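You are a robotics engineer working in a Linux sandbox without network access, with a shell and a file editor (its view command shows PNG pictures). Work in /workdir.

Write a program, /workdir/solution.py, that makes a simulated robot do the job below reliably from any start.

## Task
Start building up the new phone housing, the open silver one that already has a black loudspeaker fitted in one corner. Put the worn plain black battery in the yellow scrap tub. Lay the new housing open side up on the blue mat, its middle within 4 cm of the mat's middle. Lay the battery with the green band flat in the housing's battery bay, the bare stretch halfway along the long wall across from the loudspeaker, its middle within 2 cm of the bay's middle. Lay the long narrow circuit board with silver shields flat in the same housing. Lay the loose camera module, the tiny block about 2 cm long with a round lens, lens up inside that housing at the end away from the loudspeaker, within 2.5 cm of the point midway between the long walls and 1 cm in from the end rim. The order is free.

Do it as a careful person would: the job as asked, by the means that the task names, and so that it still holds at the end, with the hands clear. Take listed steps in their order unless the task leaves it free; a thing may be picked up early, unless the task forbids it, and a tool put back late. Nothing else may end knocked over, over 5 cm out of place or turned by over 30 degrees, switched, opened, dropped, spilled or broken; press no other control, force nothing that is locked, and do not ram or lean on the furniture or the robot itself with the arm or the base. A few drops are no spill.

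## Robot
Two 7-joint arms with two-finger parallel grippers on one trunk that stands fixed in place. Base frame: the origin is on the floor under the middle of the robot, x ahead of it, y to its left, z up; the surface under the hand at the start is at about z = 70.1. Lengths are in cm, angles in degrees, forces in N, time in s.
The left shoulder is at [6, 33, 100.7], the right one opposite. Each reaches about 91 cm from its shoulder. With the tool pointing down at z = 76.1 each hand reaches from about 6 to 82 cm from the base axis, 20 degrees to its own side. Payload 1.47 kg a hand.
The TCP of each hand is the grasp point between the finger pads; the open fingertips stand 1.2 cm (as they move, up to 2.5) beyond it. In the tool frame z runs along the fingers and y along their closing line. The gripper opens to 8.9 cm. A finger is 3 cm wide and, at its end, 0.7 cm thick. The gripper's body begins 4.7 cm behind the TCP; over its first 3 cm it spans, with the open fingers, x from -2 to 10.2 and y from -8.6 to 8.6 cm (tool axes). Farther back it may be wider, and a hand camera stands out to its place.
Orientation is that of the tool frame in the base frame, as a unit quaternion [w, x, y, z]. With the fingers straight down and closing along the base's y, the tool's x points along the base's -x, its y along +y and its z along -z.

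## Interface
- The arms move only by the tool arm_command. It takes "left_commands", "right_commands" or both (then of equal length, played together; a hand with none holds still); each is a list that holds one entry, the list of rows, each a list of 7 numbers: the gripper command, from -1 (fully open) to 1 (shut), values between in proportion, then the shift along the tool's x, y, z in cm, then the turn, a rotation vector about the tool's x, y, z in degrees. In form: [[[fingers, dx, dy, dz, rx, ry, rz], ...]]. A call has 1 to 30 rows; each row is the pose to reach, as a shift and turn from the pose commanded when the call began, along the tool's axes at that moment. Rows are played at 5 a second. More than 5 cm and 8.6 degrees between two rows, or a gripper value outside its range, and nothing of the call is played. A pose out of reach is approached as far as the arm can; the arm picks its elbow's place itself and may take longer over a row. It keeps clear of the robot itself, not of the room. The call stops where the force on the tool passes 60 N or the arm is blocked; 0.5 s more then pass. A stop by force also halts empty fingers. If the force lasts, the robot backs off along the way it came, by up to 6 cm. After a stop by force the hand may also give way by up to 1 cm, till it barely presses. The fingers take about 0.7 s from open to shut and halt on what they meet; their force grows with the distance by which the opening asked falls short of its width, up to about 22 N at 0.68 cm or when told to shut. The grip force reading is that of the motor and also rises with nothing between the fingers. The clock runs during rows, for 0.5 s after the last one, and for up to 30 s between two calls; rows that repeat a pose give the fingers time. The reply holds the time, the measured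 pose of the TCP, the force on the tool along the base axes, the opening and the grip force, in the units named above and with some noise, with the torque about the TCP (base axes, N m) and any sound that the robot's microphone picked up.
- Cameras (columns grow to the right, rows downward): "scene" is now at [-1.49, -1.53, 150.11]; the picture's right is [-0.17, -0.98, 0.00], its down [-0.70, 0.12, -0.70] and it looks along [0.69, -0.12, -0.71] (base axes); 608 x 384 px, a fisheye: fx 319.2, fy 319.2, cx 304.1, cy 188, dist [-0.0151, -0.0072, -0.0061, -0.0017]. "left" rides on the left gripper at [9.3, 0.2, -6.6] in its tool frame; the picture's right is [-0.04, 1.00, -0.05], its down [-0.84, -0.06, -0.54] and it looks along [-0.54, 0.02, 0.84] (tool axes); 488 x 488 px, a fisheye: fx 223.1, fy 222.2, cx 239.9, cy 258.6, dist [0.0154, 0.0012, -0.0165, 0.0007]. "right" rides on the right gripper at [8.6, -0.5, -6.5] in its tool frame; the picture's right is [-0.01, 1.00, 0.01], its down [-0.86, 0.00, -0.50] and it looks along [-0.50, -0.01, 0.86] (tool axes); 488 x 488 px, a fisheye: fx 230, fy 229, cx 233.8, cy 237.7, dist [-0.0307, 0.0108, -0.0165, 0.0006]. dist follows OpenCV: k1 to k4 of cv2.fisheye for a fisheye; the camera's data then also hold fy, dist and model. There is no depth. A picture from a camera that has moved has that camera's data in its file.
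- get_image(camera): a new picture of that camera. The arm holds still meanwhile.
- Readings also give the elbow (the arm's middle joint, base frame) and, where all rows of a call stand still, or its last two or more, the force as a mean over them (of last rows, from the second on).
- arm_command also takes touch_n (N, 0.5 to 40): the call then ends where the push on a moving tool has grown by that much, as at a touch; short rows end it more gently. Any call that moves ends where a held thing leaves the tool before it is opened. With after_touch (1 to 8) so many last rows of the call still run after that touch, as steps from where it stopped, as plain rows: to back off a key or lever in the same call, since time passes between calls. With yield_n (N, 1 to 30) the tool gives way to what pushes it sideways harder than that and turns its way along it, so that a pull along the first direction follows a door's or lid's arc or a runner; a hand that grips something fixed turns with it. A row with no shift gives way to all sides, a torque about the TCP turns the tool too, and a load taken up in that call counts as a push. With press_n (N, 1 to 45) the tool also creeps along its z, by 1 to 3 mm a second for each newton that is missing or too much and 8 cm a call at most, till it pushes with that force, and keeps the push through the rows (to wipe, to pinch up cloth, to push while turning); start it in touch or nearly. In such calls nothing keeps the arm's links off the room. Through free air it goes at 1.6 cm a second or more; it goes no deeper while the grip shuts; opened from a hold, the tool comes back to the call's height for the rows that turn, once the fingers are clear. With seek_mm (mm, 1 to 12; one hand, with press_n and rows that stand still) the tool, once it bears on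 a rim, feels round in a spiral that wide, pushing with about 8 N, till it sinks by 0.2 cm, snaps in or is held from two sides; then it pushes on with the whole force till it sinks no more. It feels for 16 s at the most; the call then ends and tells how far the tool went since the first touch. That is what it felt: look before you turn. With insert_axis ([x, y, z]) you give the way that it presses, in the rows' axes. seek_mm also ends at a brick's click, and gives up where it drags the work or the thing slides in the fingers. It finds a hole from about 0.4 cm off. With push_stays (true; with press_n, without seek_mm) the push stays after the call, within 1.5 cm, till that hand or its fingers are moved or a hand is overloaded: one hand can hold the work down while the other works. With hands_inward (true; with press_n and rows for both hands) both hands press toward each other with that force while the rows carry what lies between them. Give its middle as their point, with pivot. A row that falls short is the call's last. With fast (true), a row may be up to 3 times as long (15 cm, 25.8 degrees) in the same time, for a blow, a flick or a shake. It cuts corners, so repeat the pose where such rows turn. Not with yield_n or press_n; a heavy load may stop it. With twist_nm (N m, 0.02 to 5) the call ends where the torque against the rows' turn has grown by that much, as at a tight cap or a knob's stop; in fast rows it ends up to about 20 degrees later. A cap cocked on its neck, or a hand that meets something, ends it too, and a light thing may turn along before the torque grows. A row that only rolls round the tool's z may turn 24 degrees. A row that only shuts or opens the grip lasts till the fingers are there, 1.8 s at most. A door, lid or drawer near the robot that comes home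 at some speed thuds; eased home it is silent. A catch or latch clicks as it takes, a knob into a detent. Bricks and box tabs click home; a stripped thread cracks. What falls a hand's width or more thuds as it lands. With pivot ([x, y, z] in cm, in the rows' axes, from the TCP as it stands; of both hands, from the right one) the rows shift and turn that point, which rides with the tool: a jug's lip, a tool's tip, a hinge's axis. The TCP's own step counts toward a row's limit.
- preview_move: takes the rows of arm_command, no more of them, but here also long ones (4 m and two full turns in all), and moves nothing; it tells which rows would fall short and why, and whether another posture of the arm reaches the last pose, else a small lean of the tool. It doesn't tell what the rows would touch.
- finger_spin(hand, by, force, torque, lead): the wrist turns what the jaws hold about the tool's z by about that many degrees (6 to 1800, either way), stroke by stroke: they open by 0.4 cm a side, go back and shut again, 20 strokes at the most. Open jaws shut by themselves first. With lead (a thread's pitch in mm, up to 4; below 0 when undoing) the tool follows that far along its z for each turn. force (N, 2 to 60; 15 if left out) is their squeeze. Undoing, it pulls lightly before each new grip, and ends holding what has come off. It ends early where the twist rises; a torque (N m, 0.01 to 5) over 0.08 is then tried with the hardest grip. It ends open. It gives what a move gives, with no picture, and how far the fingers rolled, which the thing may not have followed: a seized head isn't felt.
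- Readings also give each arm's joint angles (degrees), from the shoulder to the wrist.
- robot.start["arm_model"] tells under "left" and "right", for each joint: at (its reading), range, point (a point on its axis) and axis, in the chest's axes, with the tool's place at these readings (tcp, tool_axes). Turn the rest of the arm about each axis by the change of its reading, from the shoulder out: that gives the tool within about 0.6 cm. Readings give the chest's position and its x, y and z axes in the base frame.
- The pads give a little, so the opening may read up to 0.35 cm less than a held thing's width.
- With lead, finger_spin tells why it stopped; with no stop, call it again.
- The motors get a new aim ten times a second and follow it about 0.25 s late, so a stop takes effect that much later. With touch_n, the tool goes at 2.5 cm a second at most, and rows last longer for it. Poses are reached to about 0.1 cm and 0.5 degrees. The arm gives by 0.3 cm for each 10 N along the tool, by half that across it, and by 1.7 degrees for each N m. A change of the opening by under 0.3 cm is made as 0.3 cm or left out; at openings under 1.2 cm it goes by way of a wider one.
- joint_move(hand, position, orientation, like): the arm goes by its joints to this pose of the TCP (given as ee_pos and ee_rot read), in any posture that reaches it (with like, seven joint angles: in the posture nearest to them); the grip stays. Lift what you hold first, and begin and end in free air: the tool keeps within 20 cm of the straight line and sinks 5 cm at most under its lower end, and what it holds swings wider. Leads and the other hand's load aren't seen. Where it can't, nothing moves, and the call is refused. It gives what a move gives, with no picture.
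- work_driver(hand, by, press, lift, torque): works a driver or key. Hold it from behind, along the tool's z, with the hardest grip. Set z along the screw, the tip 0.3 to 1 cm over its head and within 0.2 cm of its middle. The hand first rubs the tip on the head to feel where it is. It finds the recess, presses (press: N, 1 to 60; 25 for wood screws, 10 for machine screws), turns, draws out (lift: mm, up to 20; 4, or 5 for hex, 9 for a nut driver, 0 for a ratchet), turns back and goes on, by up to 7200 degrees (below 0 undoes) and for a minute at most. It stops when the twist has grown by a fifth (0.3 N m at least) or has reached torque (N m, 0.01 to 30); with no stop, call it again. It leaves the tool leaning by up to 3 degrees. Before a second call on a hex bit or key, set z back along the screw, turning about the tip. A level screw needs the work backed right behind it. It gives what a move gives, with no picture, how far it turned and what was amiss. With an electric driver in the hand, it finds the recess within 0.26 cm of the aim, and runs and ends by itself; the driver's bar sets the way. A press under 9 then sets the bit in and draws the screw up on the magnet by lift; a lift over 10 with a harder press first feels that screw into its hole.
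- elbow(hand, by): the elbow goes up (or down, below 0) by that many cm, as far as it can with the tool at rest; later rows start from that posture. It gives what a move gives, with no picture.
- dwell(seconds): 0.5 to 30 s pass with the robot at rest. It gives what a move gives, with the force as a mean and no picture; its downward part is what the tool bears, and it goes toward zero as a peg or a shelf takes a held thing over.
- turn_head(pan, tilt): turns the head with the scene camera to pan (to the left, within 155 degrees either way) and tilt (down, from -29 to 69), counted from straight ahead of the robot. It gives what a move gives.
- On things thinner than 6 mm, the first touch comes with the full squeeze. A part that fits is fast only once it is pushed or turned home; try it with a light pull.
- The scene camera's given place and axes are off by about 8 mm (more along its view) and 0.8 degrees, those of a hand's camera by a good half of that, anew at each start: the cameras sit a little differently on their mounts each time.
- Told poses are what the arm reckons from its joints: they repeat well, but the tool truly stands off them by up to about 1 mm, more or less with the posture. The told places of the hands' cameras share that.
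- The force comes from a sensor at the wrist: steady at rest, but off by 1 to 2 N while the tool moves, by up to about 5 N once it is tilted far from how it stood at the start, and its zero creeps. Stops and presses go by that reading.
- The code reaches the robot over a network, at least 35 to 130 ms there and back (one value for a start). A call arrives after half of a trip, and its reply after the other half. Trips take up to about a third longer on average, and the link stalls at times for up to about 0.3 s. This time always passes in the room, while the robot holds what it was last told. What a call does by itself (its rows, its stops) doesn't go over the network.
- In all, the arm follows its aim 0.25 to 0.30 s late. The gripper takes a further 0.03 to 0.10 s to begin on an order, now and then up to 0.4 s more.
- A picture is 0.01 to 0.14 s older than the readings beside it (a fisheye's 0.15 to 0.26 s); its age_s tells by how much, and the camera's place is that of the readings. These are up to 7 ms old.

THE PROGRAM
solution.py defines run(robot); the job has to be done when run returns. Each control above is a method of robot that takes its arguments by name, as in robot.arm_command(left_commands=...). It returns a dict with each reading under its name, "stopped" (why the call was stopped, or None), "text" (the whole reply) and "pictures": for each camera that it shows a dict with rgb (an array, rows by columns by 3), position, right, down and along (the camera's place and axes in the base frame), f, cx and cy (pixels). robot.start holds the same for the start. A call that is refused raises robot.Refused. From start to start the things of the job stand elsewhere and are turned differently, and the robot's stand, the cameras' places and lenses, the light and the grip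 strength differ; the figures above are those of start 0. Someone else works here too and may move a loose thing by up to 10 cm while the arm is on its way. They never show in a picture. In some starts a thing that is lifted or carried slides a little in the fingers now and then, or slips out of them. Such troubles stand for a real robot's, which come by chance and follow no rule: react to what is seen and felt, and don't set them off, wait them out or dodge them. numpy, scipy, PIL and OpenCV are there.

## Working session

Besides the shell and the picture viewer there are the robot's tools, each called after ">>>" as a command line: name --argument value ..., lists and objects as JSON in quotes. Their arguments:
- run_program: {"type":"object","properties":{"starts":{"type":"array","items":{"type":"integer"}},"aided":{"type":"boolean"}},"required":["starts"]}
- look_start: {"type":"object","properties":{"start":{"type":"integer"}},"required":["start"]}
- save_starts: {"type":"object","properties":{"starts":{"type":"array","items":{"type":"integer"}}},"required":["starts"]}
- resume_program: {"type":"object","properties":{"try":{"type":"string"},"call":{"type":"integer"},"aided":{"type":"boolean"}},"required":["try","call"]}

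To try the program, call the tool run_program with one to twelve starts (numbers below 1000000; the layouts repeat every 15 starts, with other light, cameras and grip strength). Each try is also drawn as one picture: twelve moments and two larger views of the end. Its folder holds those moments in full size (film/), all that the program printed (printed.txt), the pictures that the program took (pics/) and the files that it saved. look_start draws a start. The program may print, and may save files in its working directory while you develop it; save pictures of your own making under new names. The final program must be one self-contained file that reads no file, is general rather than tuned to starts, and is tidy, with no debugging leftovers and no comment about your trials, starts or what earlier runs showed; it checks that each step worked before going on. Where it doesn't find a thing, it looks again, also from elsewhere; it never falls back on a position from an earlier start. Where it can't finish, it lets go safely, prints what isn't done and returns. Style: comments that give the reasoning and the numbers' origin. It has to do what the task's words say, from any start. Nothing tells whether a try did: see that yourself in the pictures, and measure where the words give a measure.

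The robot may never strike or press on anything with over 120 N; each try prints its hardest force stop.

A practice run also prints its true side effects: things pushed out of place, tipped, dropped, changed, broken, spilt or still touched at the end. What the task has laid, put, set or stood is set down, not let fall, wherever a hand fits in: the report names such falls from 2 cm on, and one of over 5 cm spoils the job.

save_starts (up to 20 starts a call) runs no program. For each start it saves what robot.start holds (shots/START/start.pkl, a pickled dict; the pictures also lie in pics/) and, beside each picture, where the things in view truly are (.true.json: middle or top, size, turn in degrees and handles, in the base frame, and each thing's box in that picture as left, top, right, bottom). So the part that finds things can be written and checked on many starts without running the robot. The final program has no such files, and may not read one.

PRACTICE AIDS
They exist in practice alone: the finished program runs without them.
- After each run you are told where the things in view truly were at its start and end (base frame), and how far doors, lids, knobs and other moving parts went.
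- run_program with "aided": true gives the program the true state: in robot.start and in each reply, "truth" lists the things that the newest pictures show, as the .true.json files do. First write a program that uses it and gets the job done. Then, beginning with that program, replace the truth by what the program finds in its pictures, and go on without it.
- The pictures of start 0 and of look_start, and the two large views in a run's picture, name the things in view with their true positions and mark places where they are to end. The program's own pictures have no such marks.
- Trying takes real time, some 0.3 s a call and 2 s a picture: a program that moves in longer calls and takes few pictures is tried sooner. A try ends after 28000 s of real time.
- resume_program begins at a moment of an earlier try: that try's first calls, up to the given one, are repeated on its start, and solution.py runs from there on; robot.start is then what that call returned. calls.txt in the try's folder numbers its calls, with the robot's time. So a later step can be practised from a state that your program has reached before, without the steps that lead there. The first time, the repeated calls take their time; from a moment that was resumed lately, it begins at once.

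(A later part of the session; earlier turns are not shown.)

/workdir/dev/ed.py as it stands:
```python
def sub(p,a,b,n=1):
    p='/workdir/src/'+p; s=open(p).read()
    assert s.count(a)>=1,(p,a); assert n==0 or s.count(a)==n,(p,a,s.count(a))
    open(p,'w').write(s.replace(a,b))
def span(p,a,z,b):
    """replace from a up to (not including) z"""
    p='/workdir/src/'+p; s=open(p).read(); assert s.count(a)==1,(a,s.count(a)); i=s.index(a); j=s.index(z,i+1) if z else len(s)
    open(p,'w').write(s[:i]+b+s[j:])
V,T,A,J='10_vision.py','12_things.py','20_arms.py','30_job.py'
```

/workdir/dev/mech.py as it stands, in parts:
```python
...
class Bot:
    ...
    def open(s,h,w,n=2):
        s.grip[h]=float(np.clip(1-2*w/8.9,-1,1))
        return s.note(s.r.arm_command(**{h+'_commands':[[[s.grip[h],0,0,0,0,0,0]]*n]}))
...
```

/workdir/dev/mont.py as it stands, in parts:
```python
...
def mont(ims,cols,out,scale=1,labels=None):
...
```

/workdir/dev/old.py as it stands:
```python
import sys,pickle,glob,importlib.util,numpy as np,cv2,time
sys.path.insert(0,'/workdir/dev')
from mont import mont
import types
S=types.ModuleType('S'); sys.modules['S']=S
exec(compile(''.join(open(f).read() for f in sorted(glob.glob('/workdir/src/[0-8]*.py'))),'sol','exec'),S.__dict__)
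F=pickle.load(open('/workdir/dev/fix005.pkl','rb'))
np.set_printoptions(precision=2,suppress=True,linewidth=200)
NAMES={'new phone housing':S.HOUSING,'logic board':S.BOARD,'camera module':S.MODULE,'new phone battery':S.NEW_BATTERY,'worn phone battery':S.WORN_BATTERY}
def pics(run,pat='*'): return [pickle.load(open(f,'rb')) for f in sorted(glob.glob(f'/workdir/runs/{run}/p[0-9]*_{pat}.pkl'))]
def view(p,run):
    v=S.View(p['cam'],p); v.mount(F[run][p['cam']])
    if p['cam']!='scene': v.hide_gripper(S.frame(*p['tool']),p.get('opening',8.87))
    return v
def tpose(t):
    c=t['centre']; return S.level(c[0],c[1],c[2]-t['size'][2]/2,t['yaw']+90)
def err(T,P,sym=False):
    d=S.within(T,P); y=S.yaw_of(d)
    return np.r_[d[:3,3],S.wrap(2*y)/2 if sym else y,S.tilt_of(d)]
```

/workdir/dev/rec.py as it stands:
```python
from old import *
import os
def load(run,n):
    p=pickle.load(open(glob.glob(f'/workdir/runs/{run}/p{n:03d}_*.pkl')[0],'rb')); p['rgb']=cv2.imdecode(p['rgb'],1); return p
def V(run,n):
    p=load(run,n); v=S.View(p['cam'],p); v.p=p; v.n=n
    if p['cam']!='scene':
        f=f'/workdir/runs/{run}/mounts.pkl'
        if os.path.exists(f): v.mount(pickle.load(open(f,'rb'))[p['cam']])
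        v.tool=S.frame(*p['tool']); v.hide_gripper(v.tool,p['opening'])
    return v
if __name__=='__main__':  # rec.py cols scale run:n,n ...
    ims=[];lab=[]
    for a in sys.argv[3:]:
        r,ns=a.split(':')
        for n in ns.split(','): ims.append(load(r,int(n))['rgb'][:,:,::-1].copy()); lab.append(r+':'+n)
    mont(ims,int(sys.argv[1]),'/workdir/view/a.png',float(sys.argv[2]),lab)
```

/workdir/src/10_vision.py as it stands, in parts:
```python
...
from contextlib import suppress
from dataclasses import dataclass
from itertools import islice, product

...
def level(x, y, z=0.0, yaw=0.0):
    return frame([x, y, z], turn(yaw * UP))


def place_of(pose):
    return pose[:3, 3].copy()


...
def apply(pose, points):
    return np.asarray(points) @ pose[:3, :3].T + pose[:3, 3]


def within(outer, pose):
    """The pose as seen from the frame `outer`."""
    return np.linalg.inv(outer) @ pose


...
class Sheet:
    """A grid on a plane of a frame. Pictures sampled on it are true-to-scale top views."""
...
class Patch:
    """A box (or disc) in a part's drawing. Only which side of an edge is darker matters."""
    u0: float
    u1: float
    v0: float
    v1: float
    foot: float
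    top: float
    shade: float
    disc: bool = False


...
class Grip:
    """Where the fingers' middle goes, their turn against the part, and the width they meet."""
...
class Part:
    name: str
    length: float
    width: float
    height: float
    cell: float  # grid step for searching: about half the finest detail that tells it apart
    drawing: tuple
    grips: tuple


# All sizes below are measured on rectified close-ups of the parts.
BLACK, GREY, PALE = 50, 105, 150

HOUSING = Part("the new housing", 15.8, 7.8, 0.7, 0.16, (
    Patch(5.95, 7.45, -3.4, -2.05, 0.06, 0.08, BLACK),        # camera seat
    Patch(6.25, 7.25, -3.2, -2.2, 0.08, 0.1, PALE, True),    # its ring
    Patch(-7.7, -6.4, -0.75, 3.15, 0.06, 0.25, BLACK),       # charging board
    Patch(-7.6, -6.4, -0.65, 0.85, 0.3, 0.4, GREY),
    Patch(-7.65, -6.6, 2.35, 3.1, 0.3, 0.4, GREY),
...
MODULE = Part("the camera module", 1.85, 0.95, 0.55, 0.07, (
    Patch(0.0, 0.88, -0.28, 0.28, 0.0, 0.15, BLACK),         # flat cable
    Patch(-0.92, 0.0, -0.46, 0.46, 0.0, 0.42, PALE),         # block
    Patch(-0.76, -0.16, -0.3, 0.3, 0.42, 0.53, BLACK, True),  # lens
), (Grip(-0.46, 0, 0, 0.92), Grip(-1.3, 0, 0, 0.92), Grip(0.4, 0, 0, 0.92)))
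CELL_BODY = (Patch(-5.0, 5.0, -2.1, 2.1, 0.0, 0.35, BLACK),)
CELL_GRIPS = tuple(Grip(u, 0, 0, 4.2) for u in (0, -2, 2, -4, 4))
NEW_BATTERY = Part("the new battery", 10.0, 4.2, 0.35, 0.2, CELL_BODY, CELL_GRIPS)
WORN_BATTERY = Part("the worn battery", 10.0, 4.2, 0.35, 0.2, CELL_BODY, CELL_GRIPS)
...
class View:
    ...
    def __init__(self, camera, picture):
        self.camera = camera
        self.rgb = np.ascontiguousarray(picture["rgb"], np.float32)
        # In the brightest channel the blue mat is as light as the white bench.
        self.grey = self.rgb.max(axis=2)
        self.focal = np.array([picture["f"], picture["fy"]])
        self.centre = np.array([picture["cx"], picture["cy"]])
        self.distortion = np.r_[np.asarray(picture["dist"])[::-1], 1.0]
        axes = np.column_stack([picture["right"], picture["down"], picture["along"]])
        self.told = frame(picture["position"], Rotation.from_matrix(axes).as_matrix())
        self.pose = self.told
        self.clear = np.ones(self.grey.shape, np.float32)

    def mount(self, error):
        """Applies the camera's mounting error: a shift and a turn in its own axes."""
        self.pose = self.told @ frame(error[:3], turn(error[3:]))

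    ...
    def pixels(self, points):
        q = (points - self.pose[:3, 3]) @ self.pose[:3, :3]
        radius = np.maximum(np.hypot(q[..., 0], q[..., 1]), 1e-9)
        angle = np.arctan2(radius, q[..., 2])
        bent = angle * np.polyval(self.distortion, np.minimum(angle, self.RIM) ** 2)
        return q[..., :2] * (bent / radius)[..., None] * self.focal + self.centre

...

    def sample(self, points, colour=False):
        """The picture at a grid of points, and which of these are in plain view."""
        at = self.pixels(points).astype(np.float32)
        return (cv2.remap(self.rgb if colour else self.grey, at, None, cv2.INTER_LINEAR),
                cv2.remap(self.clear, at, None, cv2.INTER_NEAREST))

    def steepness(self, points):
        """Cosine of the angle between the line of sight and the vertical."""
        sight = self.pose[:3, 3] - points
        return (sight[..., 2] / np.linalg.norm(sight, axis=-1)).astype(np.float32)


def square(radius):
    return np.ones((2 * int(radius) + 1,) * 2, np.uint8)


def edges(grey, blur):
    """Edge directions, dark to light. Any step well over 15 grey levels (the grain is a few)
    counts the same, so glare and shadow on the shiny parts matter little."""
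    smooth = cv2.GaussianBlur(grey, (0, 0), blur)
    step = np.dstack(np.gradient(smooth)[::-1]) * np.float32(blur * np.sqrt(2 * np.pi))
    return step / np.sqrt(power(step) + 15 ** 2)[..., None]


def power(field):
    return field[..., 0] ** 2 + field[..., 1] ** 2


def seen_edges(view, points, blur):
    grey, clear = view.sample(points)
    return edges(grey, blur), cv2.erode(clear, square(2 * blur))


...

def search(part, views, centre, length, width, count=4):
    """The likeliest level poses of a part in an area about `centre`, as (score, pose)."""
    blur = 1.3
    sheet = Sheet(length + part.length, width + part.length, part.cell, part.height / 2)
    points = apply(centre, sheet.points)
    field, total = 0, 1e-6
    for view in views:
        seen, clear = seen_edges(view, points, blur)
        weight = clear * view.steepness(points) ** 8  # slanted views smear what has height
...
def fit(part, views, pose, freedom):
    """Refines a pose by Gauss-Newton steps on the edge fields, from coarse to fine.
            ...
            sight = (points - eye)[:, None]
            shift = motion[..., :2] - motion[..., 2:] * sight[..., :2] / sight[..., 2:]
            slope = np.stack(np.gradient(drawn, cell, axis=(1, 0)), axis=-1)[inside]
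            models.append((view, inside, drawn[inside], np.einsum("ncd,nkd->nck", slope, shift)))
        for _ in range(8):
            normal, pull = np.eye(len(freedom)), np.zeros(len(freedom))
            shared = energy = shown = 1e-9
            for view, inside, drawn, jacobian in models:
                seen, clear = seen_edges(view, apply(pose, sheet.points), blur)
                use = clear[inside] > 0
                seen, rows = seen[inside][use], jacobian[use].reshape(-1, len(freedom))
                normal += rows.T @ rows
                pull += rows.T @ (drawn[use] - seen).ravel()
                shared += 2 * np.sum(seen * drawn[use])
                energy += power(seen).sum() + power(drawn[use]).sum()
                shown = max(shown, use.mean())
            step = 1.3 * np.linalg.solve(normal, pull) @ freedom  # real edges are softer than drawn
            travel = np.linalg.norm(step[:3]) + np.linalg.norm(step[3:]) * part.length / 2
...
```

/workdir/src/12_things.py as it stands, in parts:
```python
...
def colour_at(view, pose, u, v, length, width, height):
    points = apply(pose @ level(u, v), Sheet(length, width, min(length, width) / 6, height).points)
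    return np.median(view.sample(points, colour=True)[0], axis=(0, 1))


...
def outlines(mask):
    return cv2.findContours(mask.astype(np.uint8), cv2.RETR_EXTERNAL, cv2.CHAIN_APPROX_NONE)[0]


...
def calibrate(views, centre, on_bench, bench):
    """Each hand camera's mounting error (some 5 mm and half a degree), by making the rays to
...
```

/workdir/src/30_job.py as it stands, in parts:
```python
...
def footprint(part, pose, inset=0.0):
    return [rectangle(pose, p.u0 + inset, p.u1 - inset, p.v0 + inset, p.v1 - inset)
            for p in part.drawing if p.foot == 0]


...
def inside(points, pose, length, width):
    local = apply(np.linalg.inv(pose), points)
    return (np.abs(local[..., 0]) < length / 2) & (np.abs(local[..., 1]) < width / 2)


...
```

```bash
cd /workdir/dev && python3 - <<'E'
import json,glob,collections,numpy as np
d=collections.defaultdict(dict)
for f in glob.glob('/workdir/shots/*/**/*.true.json',recursive=True):
    j=json.load(open(f)); s=int(f.split('/')[3])
    L=j if isinstance(j,list) else j.get('things',j)
    for t in L: d[t['name']][s]=t
for k in ('camera module','logic board','new phone battery','worn phone battery','new phone housing'):
    print(k,len(d[k]),sorted(d[k]) if k=='camera module' else '',collections.Counter(t.get('tilt') for t in d[k].values()))
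print(list(d['camera module'].values())[0]); print(list(d['new housing bracket seat'].values())[0]);print(list(d['new housing battery bay'].values())[0])
E
grep -v 'out of reach' ../runs/009_start2/log.txt | awk '$1>=140 && $1<=235' | grep -v 'fit new housing\|new housing\|= plan\|lies_right' | grep -v '\. elbow' | cut -c1-130 | sed -n 1,75p
```

```text
camera module 22 [0, 1, 2, 6, 8, 10, 11, 12, 13, 14, 15, 17, 18, 19, 22, 23, 25, 27, 29, 37, 54, 69] Counter({0: 22})
logic board 40  Counter({0: 40})
new phone battery 40  Counter({0: 40})
worn phone battery 40  Counter({0: 40})
new phone housing 40  Counter({1: 35, 2: 3, 0: 2})
{'name': 'camera module', 'centre': [58.2, 28.6, 71.5], 'size': [0.9, 1.9, 0.5], 'yaw': -51.0, 'tilt': 0, 'foot_top_z': [71.3, 71.8]}
{'name': 'new housing bracket seat', 'top': [55.9, 31.7, 73.4], 'size': [3.0, 2.6], 'yaw': -86.0}
{'name': 'new housing battery bay', 'top': [48.5, 32.0, 73.4], 'size': [4.6, 10.8], 'yaw': -86.0}
140 222.1       . arm_c l [47.2  10.81 78.77] o 8.31 F [ 0.  -0.2  0.6] el [ 18.  27. 127.] J [ 24  17   5 129  -2  35 101]
141 225.8       . arm_c l [43.06 13.53 79.47] o 8.87 F [ 0.1 -0.1  0.2] el [ 13.  30. 130.] J [ 10   4  17 150  -5  13   3]
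144 228.2       . arm_c l [36.88 16.72 79.53] o 8.87 F [-0.3  0.   0.2] el [  7.  31. 130.] J [ 12  -7  18 164   9  11  -7]
146 229.3 > settle  camera module
148 238.4       . arm_c l [55.37 20.31 79.51] o 8.87 F [-0.2 -0.1  0.5] el [ 20.  31. 127.] J [  4  18   9 130  -8  20   6]
151 241.0       . arm_c l [48.56 21.98 79.46] o 8.87 F [0.2 0.1 0.4] el [ 15.  32. 129.] J [  3   8  11 146  -5  15   4]
153 242.1    fit camera module [v31 v32] 4 -> [0.76 <60.06 18.97 70.79 y18.6 t0.0>] moved 0.05 ERR [-0.03  0.07 -0.06] yaw 3.6 tru
153 242.1 = locate  camera module -> <60.06 18.97 70.79 y18.6 t0.0> (4.6s) ERR [-0.03  0.07 -0.06] yaw 3.6 truetilt 0
154 244.5       . arm_c l [40.8  14.74 92.65] o 8.87 F [ 0.  -0.2  0.7] el [  0.  33. 130.] J [ 11 -21  16 148   9  40  -7]
156 245.6 > pick  left camera module <60.06 18.97 70.79 y18.6 t0.0> G(-0.46,0,0,0.92) <-0.46 0.00 2.50 y0.0 t0.0>
158 248.8       . arm_c l [59.71 18.87 79.78] o 1.95 F [0.9 0.2 0.5] el [ 25.  30. 124.] J [  4  29  11 108  -8  44  39]
159 251.9       . arm_c l [59.55 18.83 75.28] o 1.95 F [ 0.3 -0.2  0.1] el [ 26.  30. 122.] J [  5  34  10 108  -9  38  40]
159 251.9 = feel left <59.62 18.82 75.31 y18.6 t0.0> -> -0.03 (0.0s) 
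161 253.0    fit camera module [v34] 3 -> [0.87 <59.99 18.92 70.79 y14.1 t0.0>] moved 0.08 ERR [-0.1   0.05 -0.06] yaw -0.9 trueti
162 256.3       . arm_c l [59.63 18.78 73.4 ] o 1.95 F [0.1 0.1 0.6] el [ 27.  30. 121.] J [  6  37  10 108 -10  36  40]
162 256.3 = feel left <59.62 18.82 73.31 y18.6 t0.0> -> 0.09 (0.0s) 
163 257.1       . arm_c l [59.63 18.78 73.4 ] o 1.95 F [-0.1  0.1  0.4] el [ 27.  30. 121.] J [  6  37  10 108 -10  36  40]
164 258.6       . arm_c l [59.58 18.8  73.4 ] o 0.84 F [-0.1  0.   0.1] el [ 27.  30. 121.] J [  6  37  10 108 -10  36  40]
164 258.6 > carry  <49.07 16.09 70.82 y-18.7 t1.2> 72.03
165 259.7       . arm_c l [59.57 18.82 74.52] o 0.84 F [-0.3  0.2 -0.1] el [ 27.  30. 122.] J [  6  35  10 108  -9  38  40]
166 261.6       . arm_c l [48.6  16.23 74.55] o 0.84 F [0.3 0.  0.3] el [ 22.  31. 126.] J [  1  22  19 132 -15  26  14]
168 262.7 = still_there  camera module v35 -> True (0.1s) 
168 262.7 > carry  <49.07 16.09 71.92 y-18.7 t1.2> 71.92
169 263.8       . arm_c l [48.64 16.25 74.45] o 0.84 F [0.2 0.1 0.2] el [ 22.  31. 126.] J [  1  22  19 132 -15  26  14]
170 264.7       . arm_c l [48.53 16.25 74.35] o 0.84 F [ 0.2 -0.1  0.5] el [ 22.  31. 126.] J [  1  22  19 132 -15  26  14]
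170 264.7 > lower  <49.07 16.09 70.82 y-18.7 t1.2> 1.06
171 266.7       . arm_c l [48.55 16.24 73.69] o 0.84 F [0.1 0.  0.9] el [ 22.  31. 126.] J [  2  24  18 132 -16  25  14]
172 268.0       . arm_c l [48.58 16.3  73.67] o 0.84 F [ 0.  -0.1  0.9] el [ 22.  31. 126.] J [  2  24  18 132 -16  25  14]
172 268.0 = feel left <48.59 16.26 73.32 y-18.7 t1.2> 0.30 -> 0.35 (0.0s) 
173 268.9       . arm_c l [48.59 16.28 73.67] o 0.84 F [-0.1  0.   0.7] el [ 22.  31. 125.] J [  2  24  18 132 -16  25  14]
174 270.3       . arm_c l [48.59 16.27 73.7 ] o 1.43 F [ 0.  -0.6  1.2] el [ 22.  31. 126.] J [  2  24  18 132 -16  25  14]
175 272.0       . arm_c l [48.58 16.24 79.87] o 1.43 F [-0.2  0.2  0.4] el [ 18.  31. 128.] J [ -1  14  23 132  -9  34   9]
176 273.6       . arm_c l [43.08 13.73 79.51] o 8.87 F [0.5 0.1 0.6] el [ 13.  31. 130.] J [  0   5  27 150  -7  14   5]
179 276.0       . arm_c l [36.88 17.   79.44] o 8.87 F [-0.2 -0.5  0.5] el [  6.  30. 130.] J [  3  -8  28 164  15  12 -11]
181 277.1    fit camera module [v36 v37] 4 -> [0.90 <49.23 16.22 70.94 y-21.1 t0.0>] moved 0.06 ERR [-0.07 -0.01 -0.01] yaw -2.1 t
181 277.1 = locate  camera module -> <49.23 16.22 70.94 y-21.1 t0.0> (0.4s) ERR [-0.07 -0.01 -0.01] yaw -2.1 truetilt 0
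181 277.1 > settle  circuit board
183 288.1       . arm_c l [66.12 14.49 79.61] o 8.87 F [0.5 0.  0.5] el [ 27.  30. 121.] J [  3  36  16 101 -17  33  11]
186 290.6       . arm_c l [59.43 16.54 79.64] o 8.87 F [ 0.6 -0.1  0.6] el [ 23.  31. 125.] J [  0  25  17 119 -16  25  12]
188 291.7    fit circuit board [v38 v39] 4 -> [0.79 <70.81 13.02 70.60 y-23.4 t0.0>] moved 0.04 ERR [0.01 0.02 0.05] yaw -0.4 true
188 291.7    fit circuit board [v38 v39] 6 -> [0.79 <70.81 13.02 70.60 y-23.4 t0.6>] moved 0.00 ERR [0.01 0.02 0.05] yaw -0.4 true
188 291.7 = locate  circuit board -> <70.81 13.02 70.60 y-23.4 t0.0> (6.1s) ERR [0.01 0.02 0.05] yaw -0.4 truetilt 0
188 291.7 > pick  left circuit board <70.81 13.02 70.60 y-23.4 t0.0> G(0.3,-0.87,0,1.75) <0.30 -0.87 2.52 y0.0 t0.0>
190 295.2       . arm_c l [70.73 12.04 79.85] o 2.60 F [ 0.3 -0.5  0.7] el [ 32.  28. 114.] J [  8  55  16  64 -15  63   1]
191 298.3       . arm_c l [70.75 12.15 75.08] o 2.60 F [ 0.2 -0.1  0.5] el [ 33.  28. 112.] J [  8  59  16  65 -16  58   2]
191 298.3 = feel left <70.74 12.10 75.11 y-23.4 t0.0> -> -0.03 (0.0s) 
193 299.4    fit circuit board [v40] 3 -> [0.71 <70.80 13.04 70.60 y-23.6 t0.0>] moved 0.03 ERR [-0.02  0.04  0.05] yaw -0.6 truet
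194 302.9       . arm_c l [70.81 12.09 73.14] o 2.60 F [ 0.3 -0.4  0.8] el [ 33.  27. 111.] J [  9  61  15  65 -16  56   2]
194 302.9 = feel left <70.74 12.10 73.11 y-23.4 t0.0> -> 0.03 (0.0s) 
195 303.8       . arm_c l [70.81 12.09 73.14] o 2.60 F [ 0.4 -0.3  0.4] el [ 33.  27. 111.] J [  9  61  15  65 -16  56   2]
196 305.2       . arm_c l [70.81 12.08 73.38] o 0.99 F [0.2 0.2 2. ] el [ 34.  28. 111.] J [  8  60  15  65 -16  56   2]
196 305.2    ! stopped in row 3 (left hand): the held thing left the tool; the commanded pose is now the measured one
197 306.7       . arm_c l [70.89 12.09 73.37] o 2.60 F [-0.1  0.1  0.9] el [ 34.  27. 111.] J [  9  61  15  64 -16  57   2]
197 306.7 PRINT Trying again: the fingers didn't close on the circuit board
198 308.4       . arm_c l [70.84 12.12 79.73] o 2.60 F [0.3 0.1 0.4] el [ 32.  28. 114.] J [  8  55  16  65 -14  62   1]
200 311.7       . arm_c l [43.1  13.89 79.41] o 8.83 F [ 0.3 -0.3  0.7] el [ 13.  31. 130.] J [  1   5  25 150  -8  13   6]
203 314.0       . arm_c l [36.86 17.13 79.46] o 8.83 F [ 0.3 -0.1  0.3] el [  7.  31. 130.] J [  5  -8  26 164  14  11  -9]
207 319.5       . arm_c l [66.12 14.26 79.17] o 8.83 F [ 0.4 -0.5  0.4] el [ 28.  30. 121.] J [  4  37  15 100 -16  33  10]
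210 322.1       . arm_c l [59.38 16.4  79.2 ] o 8.83 F [ 0.3 -0.4  0.6] el [ 23.  32. 125.] J [  0  26  17 119 -17  25  12]
212 323.2    fit circuit board [v43 v44] 4 -> [0.79 <70.68 12.39 70.60 y-23.4 t0.0>] moved 0.08 ERR [-0.02 -0.02  0.05] yaw -0.4 t
212 323.2    fit circuit board [v43 v44] 6 -> [0.79 <70.68 12.39 70.59 y-23.4 t0.9>] moved 0.00 ERR [-0.02 -0.02  0.04] yaw -0.4 t
212 323.2 = locate  circuit board -> <70.68 12.39 70.60 y-23.4 t0.0> (1.0s) ERR [-0.02 -0.02  0.05] yaw -0.4 truetilt 0
212 323.2 > pick  left circuit board <70.68 12.39 70.60 y-23.4 t0.0> G(-3.5,-0.87,0,1.75) <-3.50 -0.87 2.52 y0.0 t0.0>
213 325.6       . arm_c l [67.18 13.12 79.82] o 2.57 F [0.4 0.2 0.6] el [ 30.  29. 118.] J [  5  46  18  80 -16  56   3]
214 328.6       . arm_c l [67.07 12.79 75.04] o 2.57 F [-0.1 -0.3  0.5] el [ 31.  29. 116.] J [  6  50  17  81 -17  51   4]
214 328.6 = feel left <67.12 12.98 75.11 y-23.4 t0.0> -> -0.07 (0.0s) 
216 329.7    fit circuit board [v45] 3 -> [0.79 <70.64 12.40 70.60 y-23.3 t0.0>] moved 0.04 ERR [-0.06 -0.03  0.05] yaw -0.3 truet
217 333.0       . arm_c l [67.08 13.04 73.14] o 2.57 F [0.4 0.  0.8] el [ 32.  29. 115.] J [  6  52  16  81 -17  49   4]
217 333.0 = feel left <67.12 12.98 73.11 y-23.4 t0.0> -> 0.03 (0.0s) 
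218 333.9       . arm_c l [67.07 13.02 73.14] o 2.57 F [ 0.3 -0.2  0.6] el [ 32.  29. 115.] J [  6  52  16  81 -17  49   4]
219 335.3       . arm_c l [67.17 13.04 73.15] o 1.80 F [ 0.3 -0.1  1.1] el [ 32.  29. 115.] J [  6  52  16  81 -17  49   4]
219 335.3 > carry  <49.58 13.29 70.85 y71.2 t1.1> 74.32
220 336.8       . arm_c l [67.1  13.09 76.81] o 1.80 F [ 0.4  0.  -0.2] el [ 31.  29. 116.] J [  6  48  17  81 -16  52   4]
221 340.3       . arm_c l [49.25  9.78 76.99] o 1.80 F [ 0.4 -0.4  0.5] el [ 20.  26. 126.] J [ 27  22   1 125   0  32  99]
222 342.4       . arm_c l [49.26  9.67 74.51] o 1.80 F [ 0.  -0.1  0.3] el [ 21.  25. 125.] J [ 27  25   1 125   0  29  99]
```

```bash
cd /workdir/dev && cp -r ../src ../src_v009 && cat > e1.py <<'E'
from ed import *
sub(V,'from dataclasses import dataclass\n','from dataclasses import dataclass, replace\n')
sub(V,'''    """A box (or disc) in a part's drawing. Only which side of an edge is darker matters."""''','''    """A box in a part's drawing. Only which side of an edge is darker matters."""''')
sub(V,'    disc: bool = False\n','    radius: float = 0.0  # of its corners\n')
sub(V,'''    drawing: tuple
    grips: tuple

''','''    drawing: tuple
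    grips: tuple
    on_blue: bool = False  # whether the drawing shows how blue things are, not how bright
    photo: tuple = ()      # (view, pose) of an earlier picture that stands in for the drawing

    @property
    def outline(self):
        """The part as it shows against the blue mat, whatever the glare and whatever lies in it."""
        return replace(self, on_blue=True,
                       drawing=tuple(replace(patch, shade=BLACK) for patch in self.drawing if patch.foot == 0))

''')
sub(V,'''    Patch(5.95, 7.45, -3.4, -2.05, 0.06, 0.08, BLACK),        # camera seat
    Patch(6.25, 7.25, -3.2, -2.2, 0.08, 0.1, PALE, True),    # its ring
''','''    Patch(-7.9, 7.9, -3.9, 3.9, 0.0, 0.66, PALE, 0.9),       # shell
    Patch(5.95, 7.45, -3.4, -2.05, 0.06, 0.08, BLACK),       # camera seat
    Patch(6.25, 7.25, -3.2, -2.2, 0.08, 0.1, PALE, 0.5),     # its ring
''')
sub(V,'0.42, 0.53, BLACK, True),  # lens','0.42, 0.53, BLACK, 0.3),  # lens')
sub(V,'''        self.grey = self.rgb.max(axis=2)
''','''        self.grey = self.rgb.max(axis=2)
        self.blue = 0.7 * (self.rgb[..., 2] - self.rgb[..., 0])  # about 100 on the mat, 0 on greys
''')
span(V,'    def sample(self, points, colour=False):','    def steepness','''    def sample(self, points, layer="rgb"):
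        """A layer of the picture at a grid of points, and which of these are in plain view."""
        at = self.pixels(points).astype(np.float32)
        return (cv2.remap(getattr(self, layer), at, None, cv2.INTER_LINEAR),
                cv2.remap(self.clear, at, None, cv2.INTER_NEAREST))

''')
span(V,'def seen_edges','def search','''def seen_edges(part, view, points, blur):
    shades, clear = view.sample(points, "blue" if part.on_blue else "grey")
    return edges(shades, blur), cv2.erode(clear, square(2 * blur))


def drawn_shades(part, sheet, eye):
    """A part's drawing as seen from `eye` (in the part's frame)."""
    shades = np.full(sheet.points.shape[:2], PALE, np.float32)
    for patch in part.drawing:
        for z in np.unique(np.linspace(patch.foot, patch.top, 3)):
            scale = (eye[2] - z) / (eye[2] - sheet.height)
            u, v = eye[0] + (sheet.u - eye[0]) * scale, eye[1] + (sheet.v[:, None] - eye[1]) * scale
            du = np.maximum(patch.u0 - u, u - patch.u1) + patch.radius
            dv = np.maximum(patch.v0 - v, v - patch.v1) + patch.radius
            depth = patch.radius - np.where((du > 0) & (dv > 0), np.hypot(du, dv), np.maximum(du, dv))
            shades += (patch.shade - shades) * np.clip(depth / sheet.cell + 0.5, 0, 1)
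    return shades


def drawn_edges(part, sheet, eye, blur):
    """The edges that a part should show, and the band round them in which a picture is compared."""
    if part.photo:  # only what is on the part itself: the background will be another
        view, pose = part.photo
        field, clear = seen_edges(part, view, apply(pose, sheet.points), blur)
        on_part = drawn_shades(part.outline, sheet, eye) < GREY
        return field, clear * cv2.erode(on_part.astype(np.float32), square(2 * blur))
    field = edges(drawn_shades(part, sheet, eye), blur)
    return field, cv2.dilate((power(field) > 0.2).astype(np.float32), square(blur))


''')
sub(V,'seen_edges(view, points, blur)\n        weight','seen_edges(part, view, points, blur)\n        weight')
sub(V,'seen_edges(view, apply(pose, sheet.points), blur)\n                use','seen_edges(part, view, apply(pose, sheet.points), blur)\n                use')
sub(T,', colour=True','',0)
E
python3 e1.py && cat > t6.py <<'E'
from rec import *
import sys
def T(v,name): return tpose(v.p['truth'][name])
for run,sets in (('009_start1',[(39,40),(46,47),(52,53),(58,59),(45,),(51,),(57,),(38,)]),('009_start2',[(29,30),(36,37),(35,),(46,),(52,53),(57,58)])):
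    for ns in sets:
        vs=[V(run,n) for n in ns]; t=T(vs[-1],'new phone housing')
        g=t@S.level(0.3,-0.2,0 if len(ns)==1 else 0.2,2)
        for part in (S.HOUSING,S.HOUSING.outline):
            t0=time.time(); s,p=S.fit(part,vs,g,S.LEVEL if len(ns)>1 else S.LYING)
            print(run,ns,part.on_blue,'%.2f'%s,err(t,p),'%.1fs'%(time.time()-t0))
for run,ns in (('009_start1',(41,42)),('009_start1',(44,)),('009_start2',(31,32)),('009_start2',(34,))):
    vs=[V(run,n) for n in ns]; t=T(vs[-1],'camera module')
    for part in (S.MODULE,S.MODULE.outline):
        s,p=S.fit(part,vs,t@S.level(0.05,0,0,3),S.LEVEL if len(ns)>1 else S.LYING); print(run,ns,part.on_blue,'%.2f'%s,err(t,p))
E
python3 t6.py
```

```text
009_start1 (39, 40) False 0.61 [ 0.06  0.15 -0.03 -0.46  0.  ] 0.2s
009_start1 (39, 40) True 0.97 [ 0.03  0.12 -0.09 -0.52  0.  ] 0.1s
009_start1 (46, 47) False 0.62 [ 0.07  0.15 -0.05 -0.41  0.  ] 0.2s
009_start1 (46, 47) True 0.97 [ 0.04  0.12 -0.09 -0.49  0.  ] 0.1s
009_start1 (52, 53) False 0.57 [ 0.04  0.12 -0.03 -0.16  0.  ] 0.2s
009_start1 (52, 53) True 0.97 [ 0.    0.07 -0.08 -0.28  0.  ] 0.1s
009_start1 (58, 59) False 0.47 [ 0.03 -0.32  0.05 -2.27  0.  ] 0.2s
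009_start1 (58, 59) True 0.97 [-0.01  0.07 -0.1  -0.25  0.  ] 0.1s
009_start1 (45,) False 0.53 [ 0.01  0.21  0.   -0.25  0.  ] 0.1s
009_start1 (45,) True 0.95 [ 0.07  0.43  0.   -0.31  0.  ] 0.0s
009_start1 (51,) False 0.34 [-0.32 -0.36  0.    3.31  0.  ] 0.1s
009_start1 (51,) True 0.97 [-0.27  0.03  0.   -0.55  0.  ] 0.0s
009_start1 (57,) False 0.27 [ 0.35 -0.01  0.    0.78  0.  ] 0.1s
009_start1 (57,) True 0.97 [-0.    0.02  0.   -0.07  0.  ] 0.0s
009_start1 (38,) False 0.42 [-0.01  0.07  0.    0.37  0.  ] 0.1s
009_start1 (38,) True 0.97 [-0.05  0.1   0.   -0.15  0.  ] 0.0s
009_start2 (29, 30) False 0.60 [ 0.03  0.1  -0.06  0.23  0.  ] 0.1s
009_start2 (29, 30) True 0.98 [-0.03  0.08 -0.06  0.22  0.  ] 0.1s
009_start2 (36, 37) False 0.62 [ 0.09  0.02 -0.07  0.21  0.  ] 0.1s
009_start2 (36, 37) True 0.98 [ 0.04  0.01 -0.07  0.24  0.  ] 0.1s
009_start2 (35,) False 0.48 [0.01 0.19 0.   0.44 0.  ] 0.1s
009_start2 (35,) True 0.94 [0.01 0.44 0.   0.36 0.  ] 0.0s
009_start2 (46,) False 0.43 [-0.1  -0.07  0.    0.8   0.  ] 0.1s
009_start2 (46,) True 0.98 [-0.01 -0.04  0.    0.17  0.  ] 0.0s
009_start2 (52, 53) False 0.59 [ 0.    0.04 -0.07  0.19  0.  ] 0.1s
009_start2 (52, 53) True 0.98 [-0.04  0.02 -0.06  0.25  0.  ] 0.1s
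009_start2 (57, 58) False 0.59 [-0.01  0.03 -0.07  0.21  0.  ] 0.1s
009_start2 (57, 58) True 0.98 [-0.05  0.02 -0.06  0.27  0.  ] 0.1s
009_start1 (41, 42) False 0.73 [-0.08  0.05 -0.14  5.77  0.  ]
009_start1 (41, 42) True 0.90 [-0.07  0.    0.02 -0.61  0.  ]
009_start1 (44,) False 0.89 [-0.05 -0.    0.   -0.82  0.  ]
009_start1 (44,) True 0.90 [-0.06 -0.01  0.    0.42  0.  ]
009_start2 (31, 32) False 0.76 [-0.03  0.08 -0.06  3.63  0.  ]
009_start2 (31, 32) True 0.91 [-0.02  0.05  0.06 -0.18  0.  ]
009_start2 (34,) False 0.87 [-0.05  0.05  0.   -0.93  0.  ]
009_start2 (34,) True 0.88 [-0.08  0.03  0.   -0.06  0.  ]
```

```bash
cd /workdir/dev && cat > t7.py <<'E'
from rec import *
def T(v,name): return tpose(v.p['truth'][name])
ims=[];lab=[]
for run,n in (('009_start1',45),('009_start1',51),('009_start1',39),('009_start2',35)):
    v=V(run,n); t=T(v,'new phone housing'); sh=S.Sheet(19,11,0.03,0.66)
    rgb,c=v.sample(S.apply(t,sh.points)); im=np.clip(rgb[:,:,::-1]*1.4,0,255).astype(np.uint8).copy()
    d=S.drawn_shades(S.HOUSING.outline,sh,S.place_of(S.within(t,v.pose)))<100
    cv2.drawContours(im,S.outlines(d),-1,(0,0,255),1); im[c==0]//=2
    ims.append(im[::-1].copy()); lab.append(f'{run}:{n}'); print(S.place_of(S.within(t,v.pose)), v.p['truth']['new phone housing'])
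mont(ims,2,'/workdir/view/a.png',1.0,lab)
E
python3 t7.py
```

```text
[ 5.18 -7.96 10.48] {'name': 'new phone housing', 'centre': [46.4, 11.9, 70.4], 'size': [7.8, 15.8, 0.7], 'yaw': -15.0, 'tilt': 0, 'foot_top_z': [70.1, 70.8]}
[11.11 -2.23 10.23] {'name': 'new phone housing', 'centre': [46.4, 11.9, 70.4], 'size': [7.8, 15.8, 0.7], 'yaw': -15.0, 'tilt': 0, 'foot_top_z': [70.1, 70.8]}
[-0.36 -2.05 17.03] {'name': 'new phone housing', 'centre': [46.4, 11.9, 70.4], 'size': [7.8, 15.8, 0.7], 'yaw': -15.0, 'tilt': 0, 'foot_top_z': [70.1, 70.8]}
[ 4.34 -8.29  9.88] {'name': 'new phone housing', 'centre': [47.5, 11.3, 71.2], 'size': [7.8, 15.8, 0.7], 'yaw': -19.0, 'tilt': 0, 'foot_top_z': [70.9, 71.6]}
```

View /workdir/view/a.png

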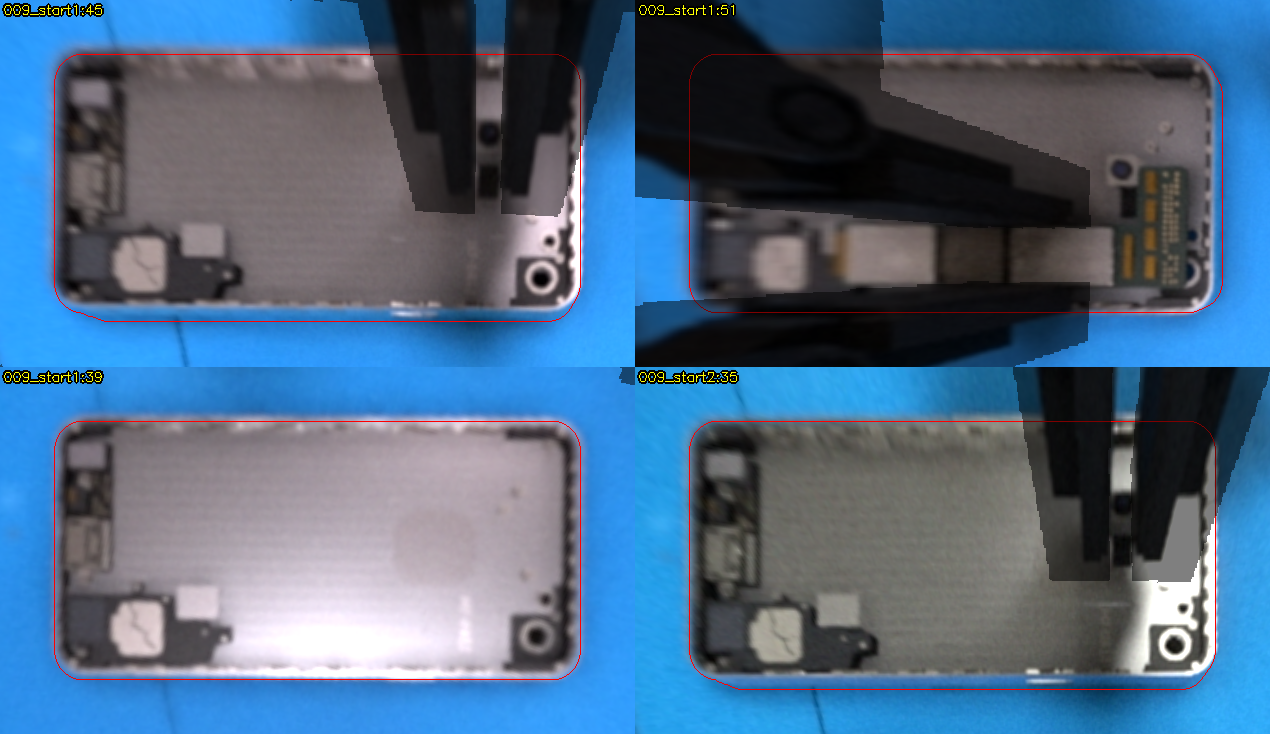

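```bash
cd /workdir/dev && cat > e2.py <<'E'
from ed import *
span(V,'''    drawing: tuple
    grips: tuple''','CELL_GRIPS =','''    body: tuple
    details: tuple
    grips: tuple
    on_blue: bool = False  # whether the drawing shows how blue things are, not how bright
    photo: tuple = ()      # (view, pose) of an earlier picture that stands in for the drawing

    @property
    def outline(self):
        """The part as it shows against the blue mat, whatever the glare and whatever lies in it."""
        return replace(self, body=tuple(replace(patch, shade=BLACK) for patch in self.body), details=(), on_blue=True)


# All sizes below are measured on rectified close-ups of the parts.
BLACK, GREY, PALE = 50, 105, 150

HOUSING = Part("the new housing", 15.8, 7.8, 0.7, 0.16, (
    Patch(-7.9, 7.9, -3.9, 3.9, 0.66, 0.66, PALE, 0.9),      # rim; the walls mirror what is round them
), (
    Patch(5.95, 7.45, -3.4, -2.05, 0.06, 0.08, BLACK),       # camera seat
    Patch(6.25, 7.25, -3.2, -2.2, 0.08, 0.1, PALE, 0.5),     # its ring
    Patch(-7.7, -6.4, -0.75, 3.15, 0.06, 0.25, BLACK),       # charging board
    Patch(-7.6, -6.4, -0.65, 0.85, 0.3, 0.4, GREY),
    Patch(-7.65, -6.6, 2.35, 3.1, 0.3, 0.4, GREY),
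    Patch(-3.2, -2.6, -2.9, -2.35, 0.3, 0.4, BLACK),         # loudspeaker
    Patch(-4.4, -3.15, -3.55, -2.25, 0.06, 0.4, BLACK),
    Patch(-7.6, -4.35, -3.55, -1.44, 0.06, 0.4, BLACK),
    Patch(-6.2, -4.68, -3.38, -1.7, 0.45, 0.45, PALE),
    Patch(-7.4, 7.4, 3.6, 3.68, 0.5, 0.6, BLACK),            # dark lining of the walls
    Patch(-7.4, 7.4, -3.68, -3.6, 0.5, 0.6, BLACK),
    Patch(-7.85, -7.7, -3.4, 3.4, 0.1, 0.5, BLACK),
    Patch(-7.7, -6.45, 3.42, 3.65, 0.1, 0.45, BLACK),
    Patch(5.8, 7.5, 3.48, 3.65, 0.1, 0.45, BLACK),
    Patch(5.8, 7.5, -3.65, -3.48, 0.1, 0.45, BLACK),
), tuple(Grip(u, 0, 0, 7.8) for u in (-0.5, 2, -3)))

BOARD = Part("the circuit board", 10.0, 3.5, 0.25, 0.11, (
    Patch(-5.0, 5.0, -1.75, 0.03, 0.0, 0.1, BLACK),          # long strip
    Patch(3.6, 5.0, -1.75, 1.75, 0.0, 0.1, BLACK),           # head, which makes it an L
), (
    Patch(-4.85, -4.55, -1.5, -0.2, 0.2, 0.2, GREY),         # gold connectors
    Patch(3.27, 3.55, -1.5, -0.25, 0.2, 0.2, GREY),
    Patch(3.87, 4.18, -1.55, 1.55, 0.2, 0.2, GREY),
    Patch(-4.45, -2.0, -1.65, -0.07, 0.25, 0.25, PALE),      # shields
    Patch(-1.72, -0.1, -1.65, -0.07, 0.25, 0.25, GREY),
    Patch(0.2, 3.05, -1.65, -0.07, 0.25, 0.25, PALE),
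), tuple(Grip(u, -0.87, 0, 1.75) for u in (0.3, -3.5, 1.7)) + (
    Grip(5.1, 0, 0, 3.5), Grip(4.3, 1.9, 90, 1.4)))

MODULE = Part("the camera module", 1.85, 0.95, 0.55, 0.07, (
    Patch(0.0, 0.88, -0.28, 0.28, 0.0, 0.15, BLACK),         # flat cable
    Patch(-0.92, 0.0, -0.46, 0.46, 0.0, 0.42, PALE),         # block
), (
    Patch(-0.76, -0.16, -0.3, 0.3, 0.42, 0.53, BLACK, 0.3),  # lens
), (Grip(-0.46, 0, 0, 0.92), Grip(-1.3, 0, 0, 0.92), Grip(0.4, 0, 0, 0.92)))

CELL_BODY = (Patch(-5.0, 5.0, -2.1, 2.1, 0.0, 0.35, BLACK),)
''')
sub(V,'CELL_BODY, CELL_GRIPS)','CELL_BODY, (), CELL_GRIPS)',2)
sub(V,'for patch in part.drawing:','for patch in part.body + part.details:')
sub(J,'for p in part.drawing if p.foot == 0]','for p in part.body]')
E
python3 e2.py && python3 t6.py | grep True; cat > t8.py <<'E'
from rec import *
def T(v,name): return tpose(v.p['truth'][name])
for run,bench,mat,sets in (('009_start1',69.84,S.level(46.38,11.88,70.09),[('worn phone battery',18,19),('worn phone battery',23,24),('new phone housing',34,35),('new phone housing',39,40),('logic board',48,49),('new phone battery',54,55)]),
   ('009_start2',70.62,S.level(47.5,11.2,70.87),[('new phone housing',29,30),('logic board',38,39),('new phone battery',49,50)])):
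  ov=[V(run,n) for n in range(1,13)]
  for tie in (1,0):
    m=S.calibrate(ov,mat@S.level(9,0),lambda p:~S.inside(p,mat,36,51)&bool(tie),bench); print(run,tie,m)
    for name,*ns in sets:
        vs=[V(run,n) for n in ns]; [v.mount(m[v.camera]) for v in vs]; t=T(vs[-1],name)
        s,p=S.fit(NAMES[name],vs,t,S.LEVEL); print('   ',name,vs[0].camera,'%.2f'%s,p[:3,3]-t[:3,3], vs[-1].p['truth'][name]['foot_top_z'],'%.2f'%p[2,3])
E
python3 t8.py
```

```text
009_start1 (39, 40) True 0.97 [ 0.03  0.12 -0.09 -0.5   0.  ] 0.1s
009_start1 (46, 47) True 0.97 [ 0.04  0.13 -0.09 -0.48  0.  ] 0.1s
009_start1 (52, 53) True 0.96 [ 0.    0.08 -0.08 -0.27  0.  ] 0.1s
009_start1 (58, 59) True 0.97 [-0.01  0.07 -0.1  -0.23  0.  ] 0.1s
009_start1 (45,) True 0.97 [ 0.06  0.15  0.   -0.44  0.  ] 0.0s
009_start1 (51,) True 0.98 [-0.06  0.02  0.   -0.48  0.  ] 0.0s
009_start1 (57,) True 0.98 [ 0.03  0.02  0.   -0.09  0.  ] 0.0s
009_start1 (38,) True 0.97 [-0.02  0.1   0.   -0.16  0.  ] 0.0s
009_start2 (29, 30) True 0.97 [-0.03  0.09 -0.05  0.22  0.  ] 0.0s
009_start2 (36, 37) True 0.97 [ 0.04  0.02 -0.07  0.24  0.  ] 0.1s
009_start2 (35,) True 0.97 [0.   0.12 0.   0.35 0.  ] 0.0s
009_start2 (46,) True 0.98 [ 0.   -0.04  0.    0.17  0.  ] 0.0s
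009_start2 (52, 53) True 0.97 [-0.04  0.03 -0.06  0.25  0.  ] 0.1s
009_start2 (57, 58) True 0.97 [-0.05  0.03 -0.06  0.27  0.  ] 0.1s
009_start1 (41, 42) True 0.90 [-0.07  0.    0.02 -0.61  0.  ]
009_start1 (44,) True 0.90 [-0.06 -0.01  0.    0.42  0.  ]
009_start2 (31, 32) True 0.91 [-0.02  0.05  0.06 -0.18  0.  ]
009_start2 (34,) True 0.88 [-0.08  0.03  0.   -0.06  0.  ]
009_start1 1 {'left': array([ 0.17,  0.32, -0.47, -0.29, -0.1 ,  0.44]), 'right': array([ 0.29,  0.52, -0.7 ,  0.02, -0.05,  0.28])}
    worn phone battery right 0.94 [-0.1  -0.01 -0.16] [70.1, 70.4] 69.99
    worn phone battery right 0.94 [-0.11  0.06 -0.22] [69.8, 70.2] 69.63
    new phone housing left 0.68 [-0.09 -0.01 -0.15] [72.8, 73.7] 72.80
    new phone housing left 0.55 [-0.12  0.04 -0.08] [70.1, 70.8] 69.97
    logic board left 0.77 [-0.06 -0.01 -0.1 ] [69.8, 70.1] 69.75
    new phone battery right 0.91 [-0.1   0.07 -0.17] [69.8, 70.2] 69.68
009_start1 0 {'left': array([ 0.17,  0.34, -0.53, -0.29, -0.09,  0.44]), 'right': array([ 0.29,  0.54, -0.75,  0.01, -0.06,  0.28])}
    worn phone battery right 0.94 [-0.1  -0.01 -0.1 ] [70.1, 70.4] 70.05
    worn phone battery right 0.94 [-0.11  0.07 -0.17] [69.8, 70.2] 69.68
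    new phone housing left 0.68 [-0.09 -0.01 -0.1 ] [72.8, 73.7] 72.85
    new phone housing left 0.55 [-0.13  0.04 -0.03] [70.1, 70.8] 70.02
    logic board left 0.77 [-0.06 -0.02 -0.04] [69.8, 70.1] 69.81
    new phone battery right 0.91 [-0.1   0.07 -0.11] [69.8, 70.2] 69.74
009_start2 1 {'left': array([ 0.37,  0.27,  0.66, -0.1 , -0.62,  0.16]), 'right': array([ 0.02,  0.52,  0.22,  0.15, -0.01, -0.34])}
    new phone housing left 0.56 [-0.09 -0.03 -0.19] [70.9, 71.6] 70.66
    logic board left 0.79 [0.01 0.02 0.06] [70.6, 70.9] 70.61
    new phone battery left 0.93 [ 0.    0.04 -0.14] [70.6, 71.0] 70.51
009_start2 0 {'left': array([ 0.38,  0.31,  0.51, -0.1 , -0.62,  0.16]), 'right': array([ 0.01,  0.57,  0.07,  0.15, -0.01, -0.34])}
    new phone housing left 0.56 [-0.1  -0.04 -0.03] [70.9, 71.6] 70.82
    logic board left 0.79 [0.01 0.   0.21] [70.6, 70.9] 70.76
    new phone battery left 0.93 [-0.    0.03  0.02] [70.6, 71.0] 70.67
```

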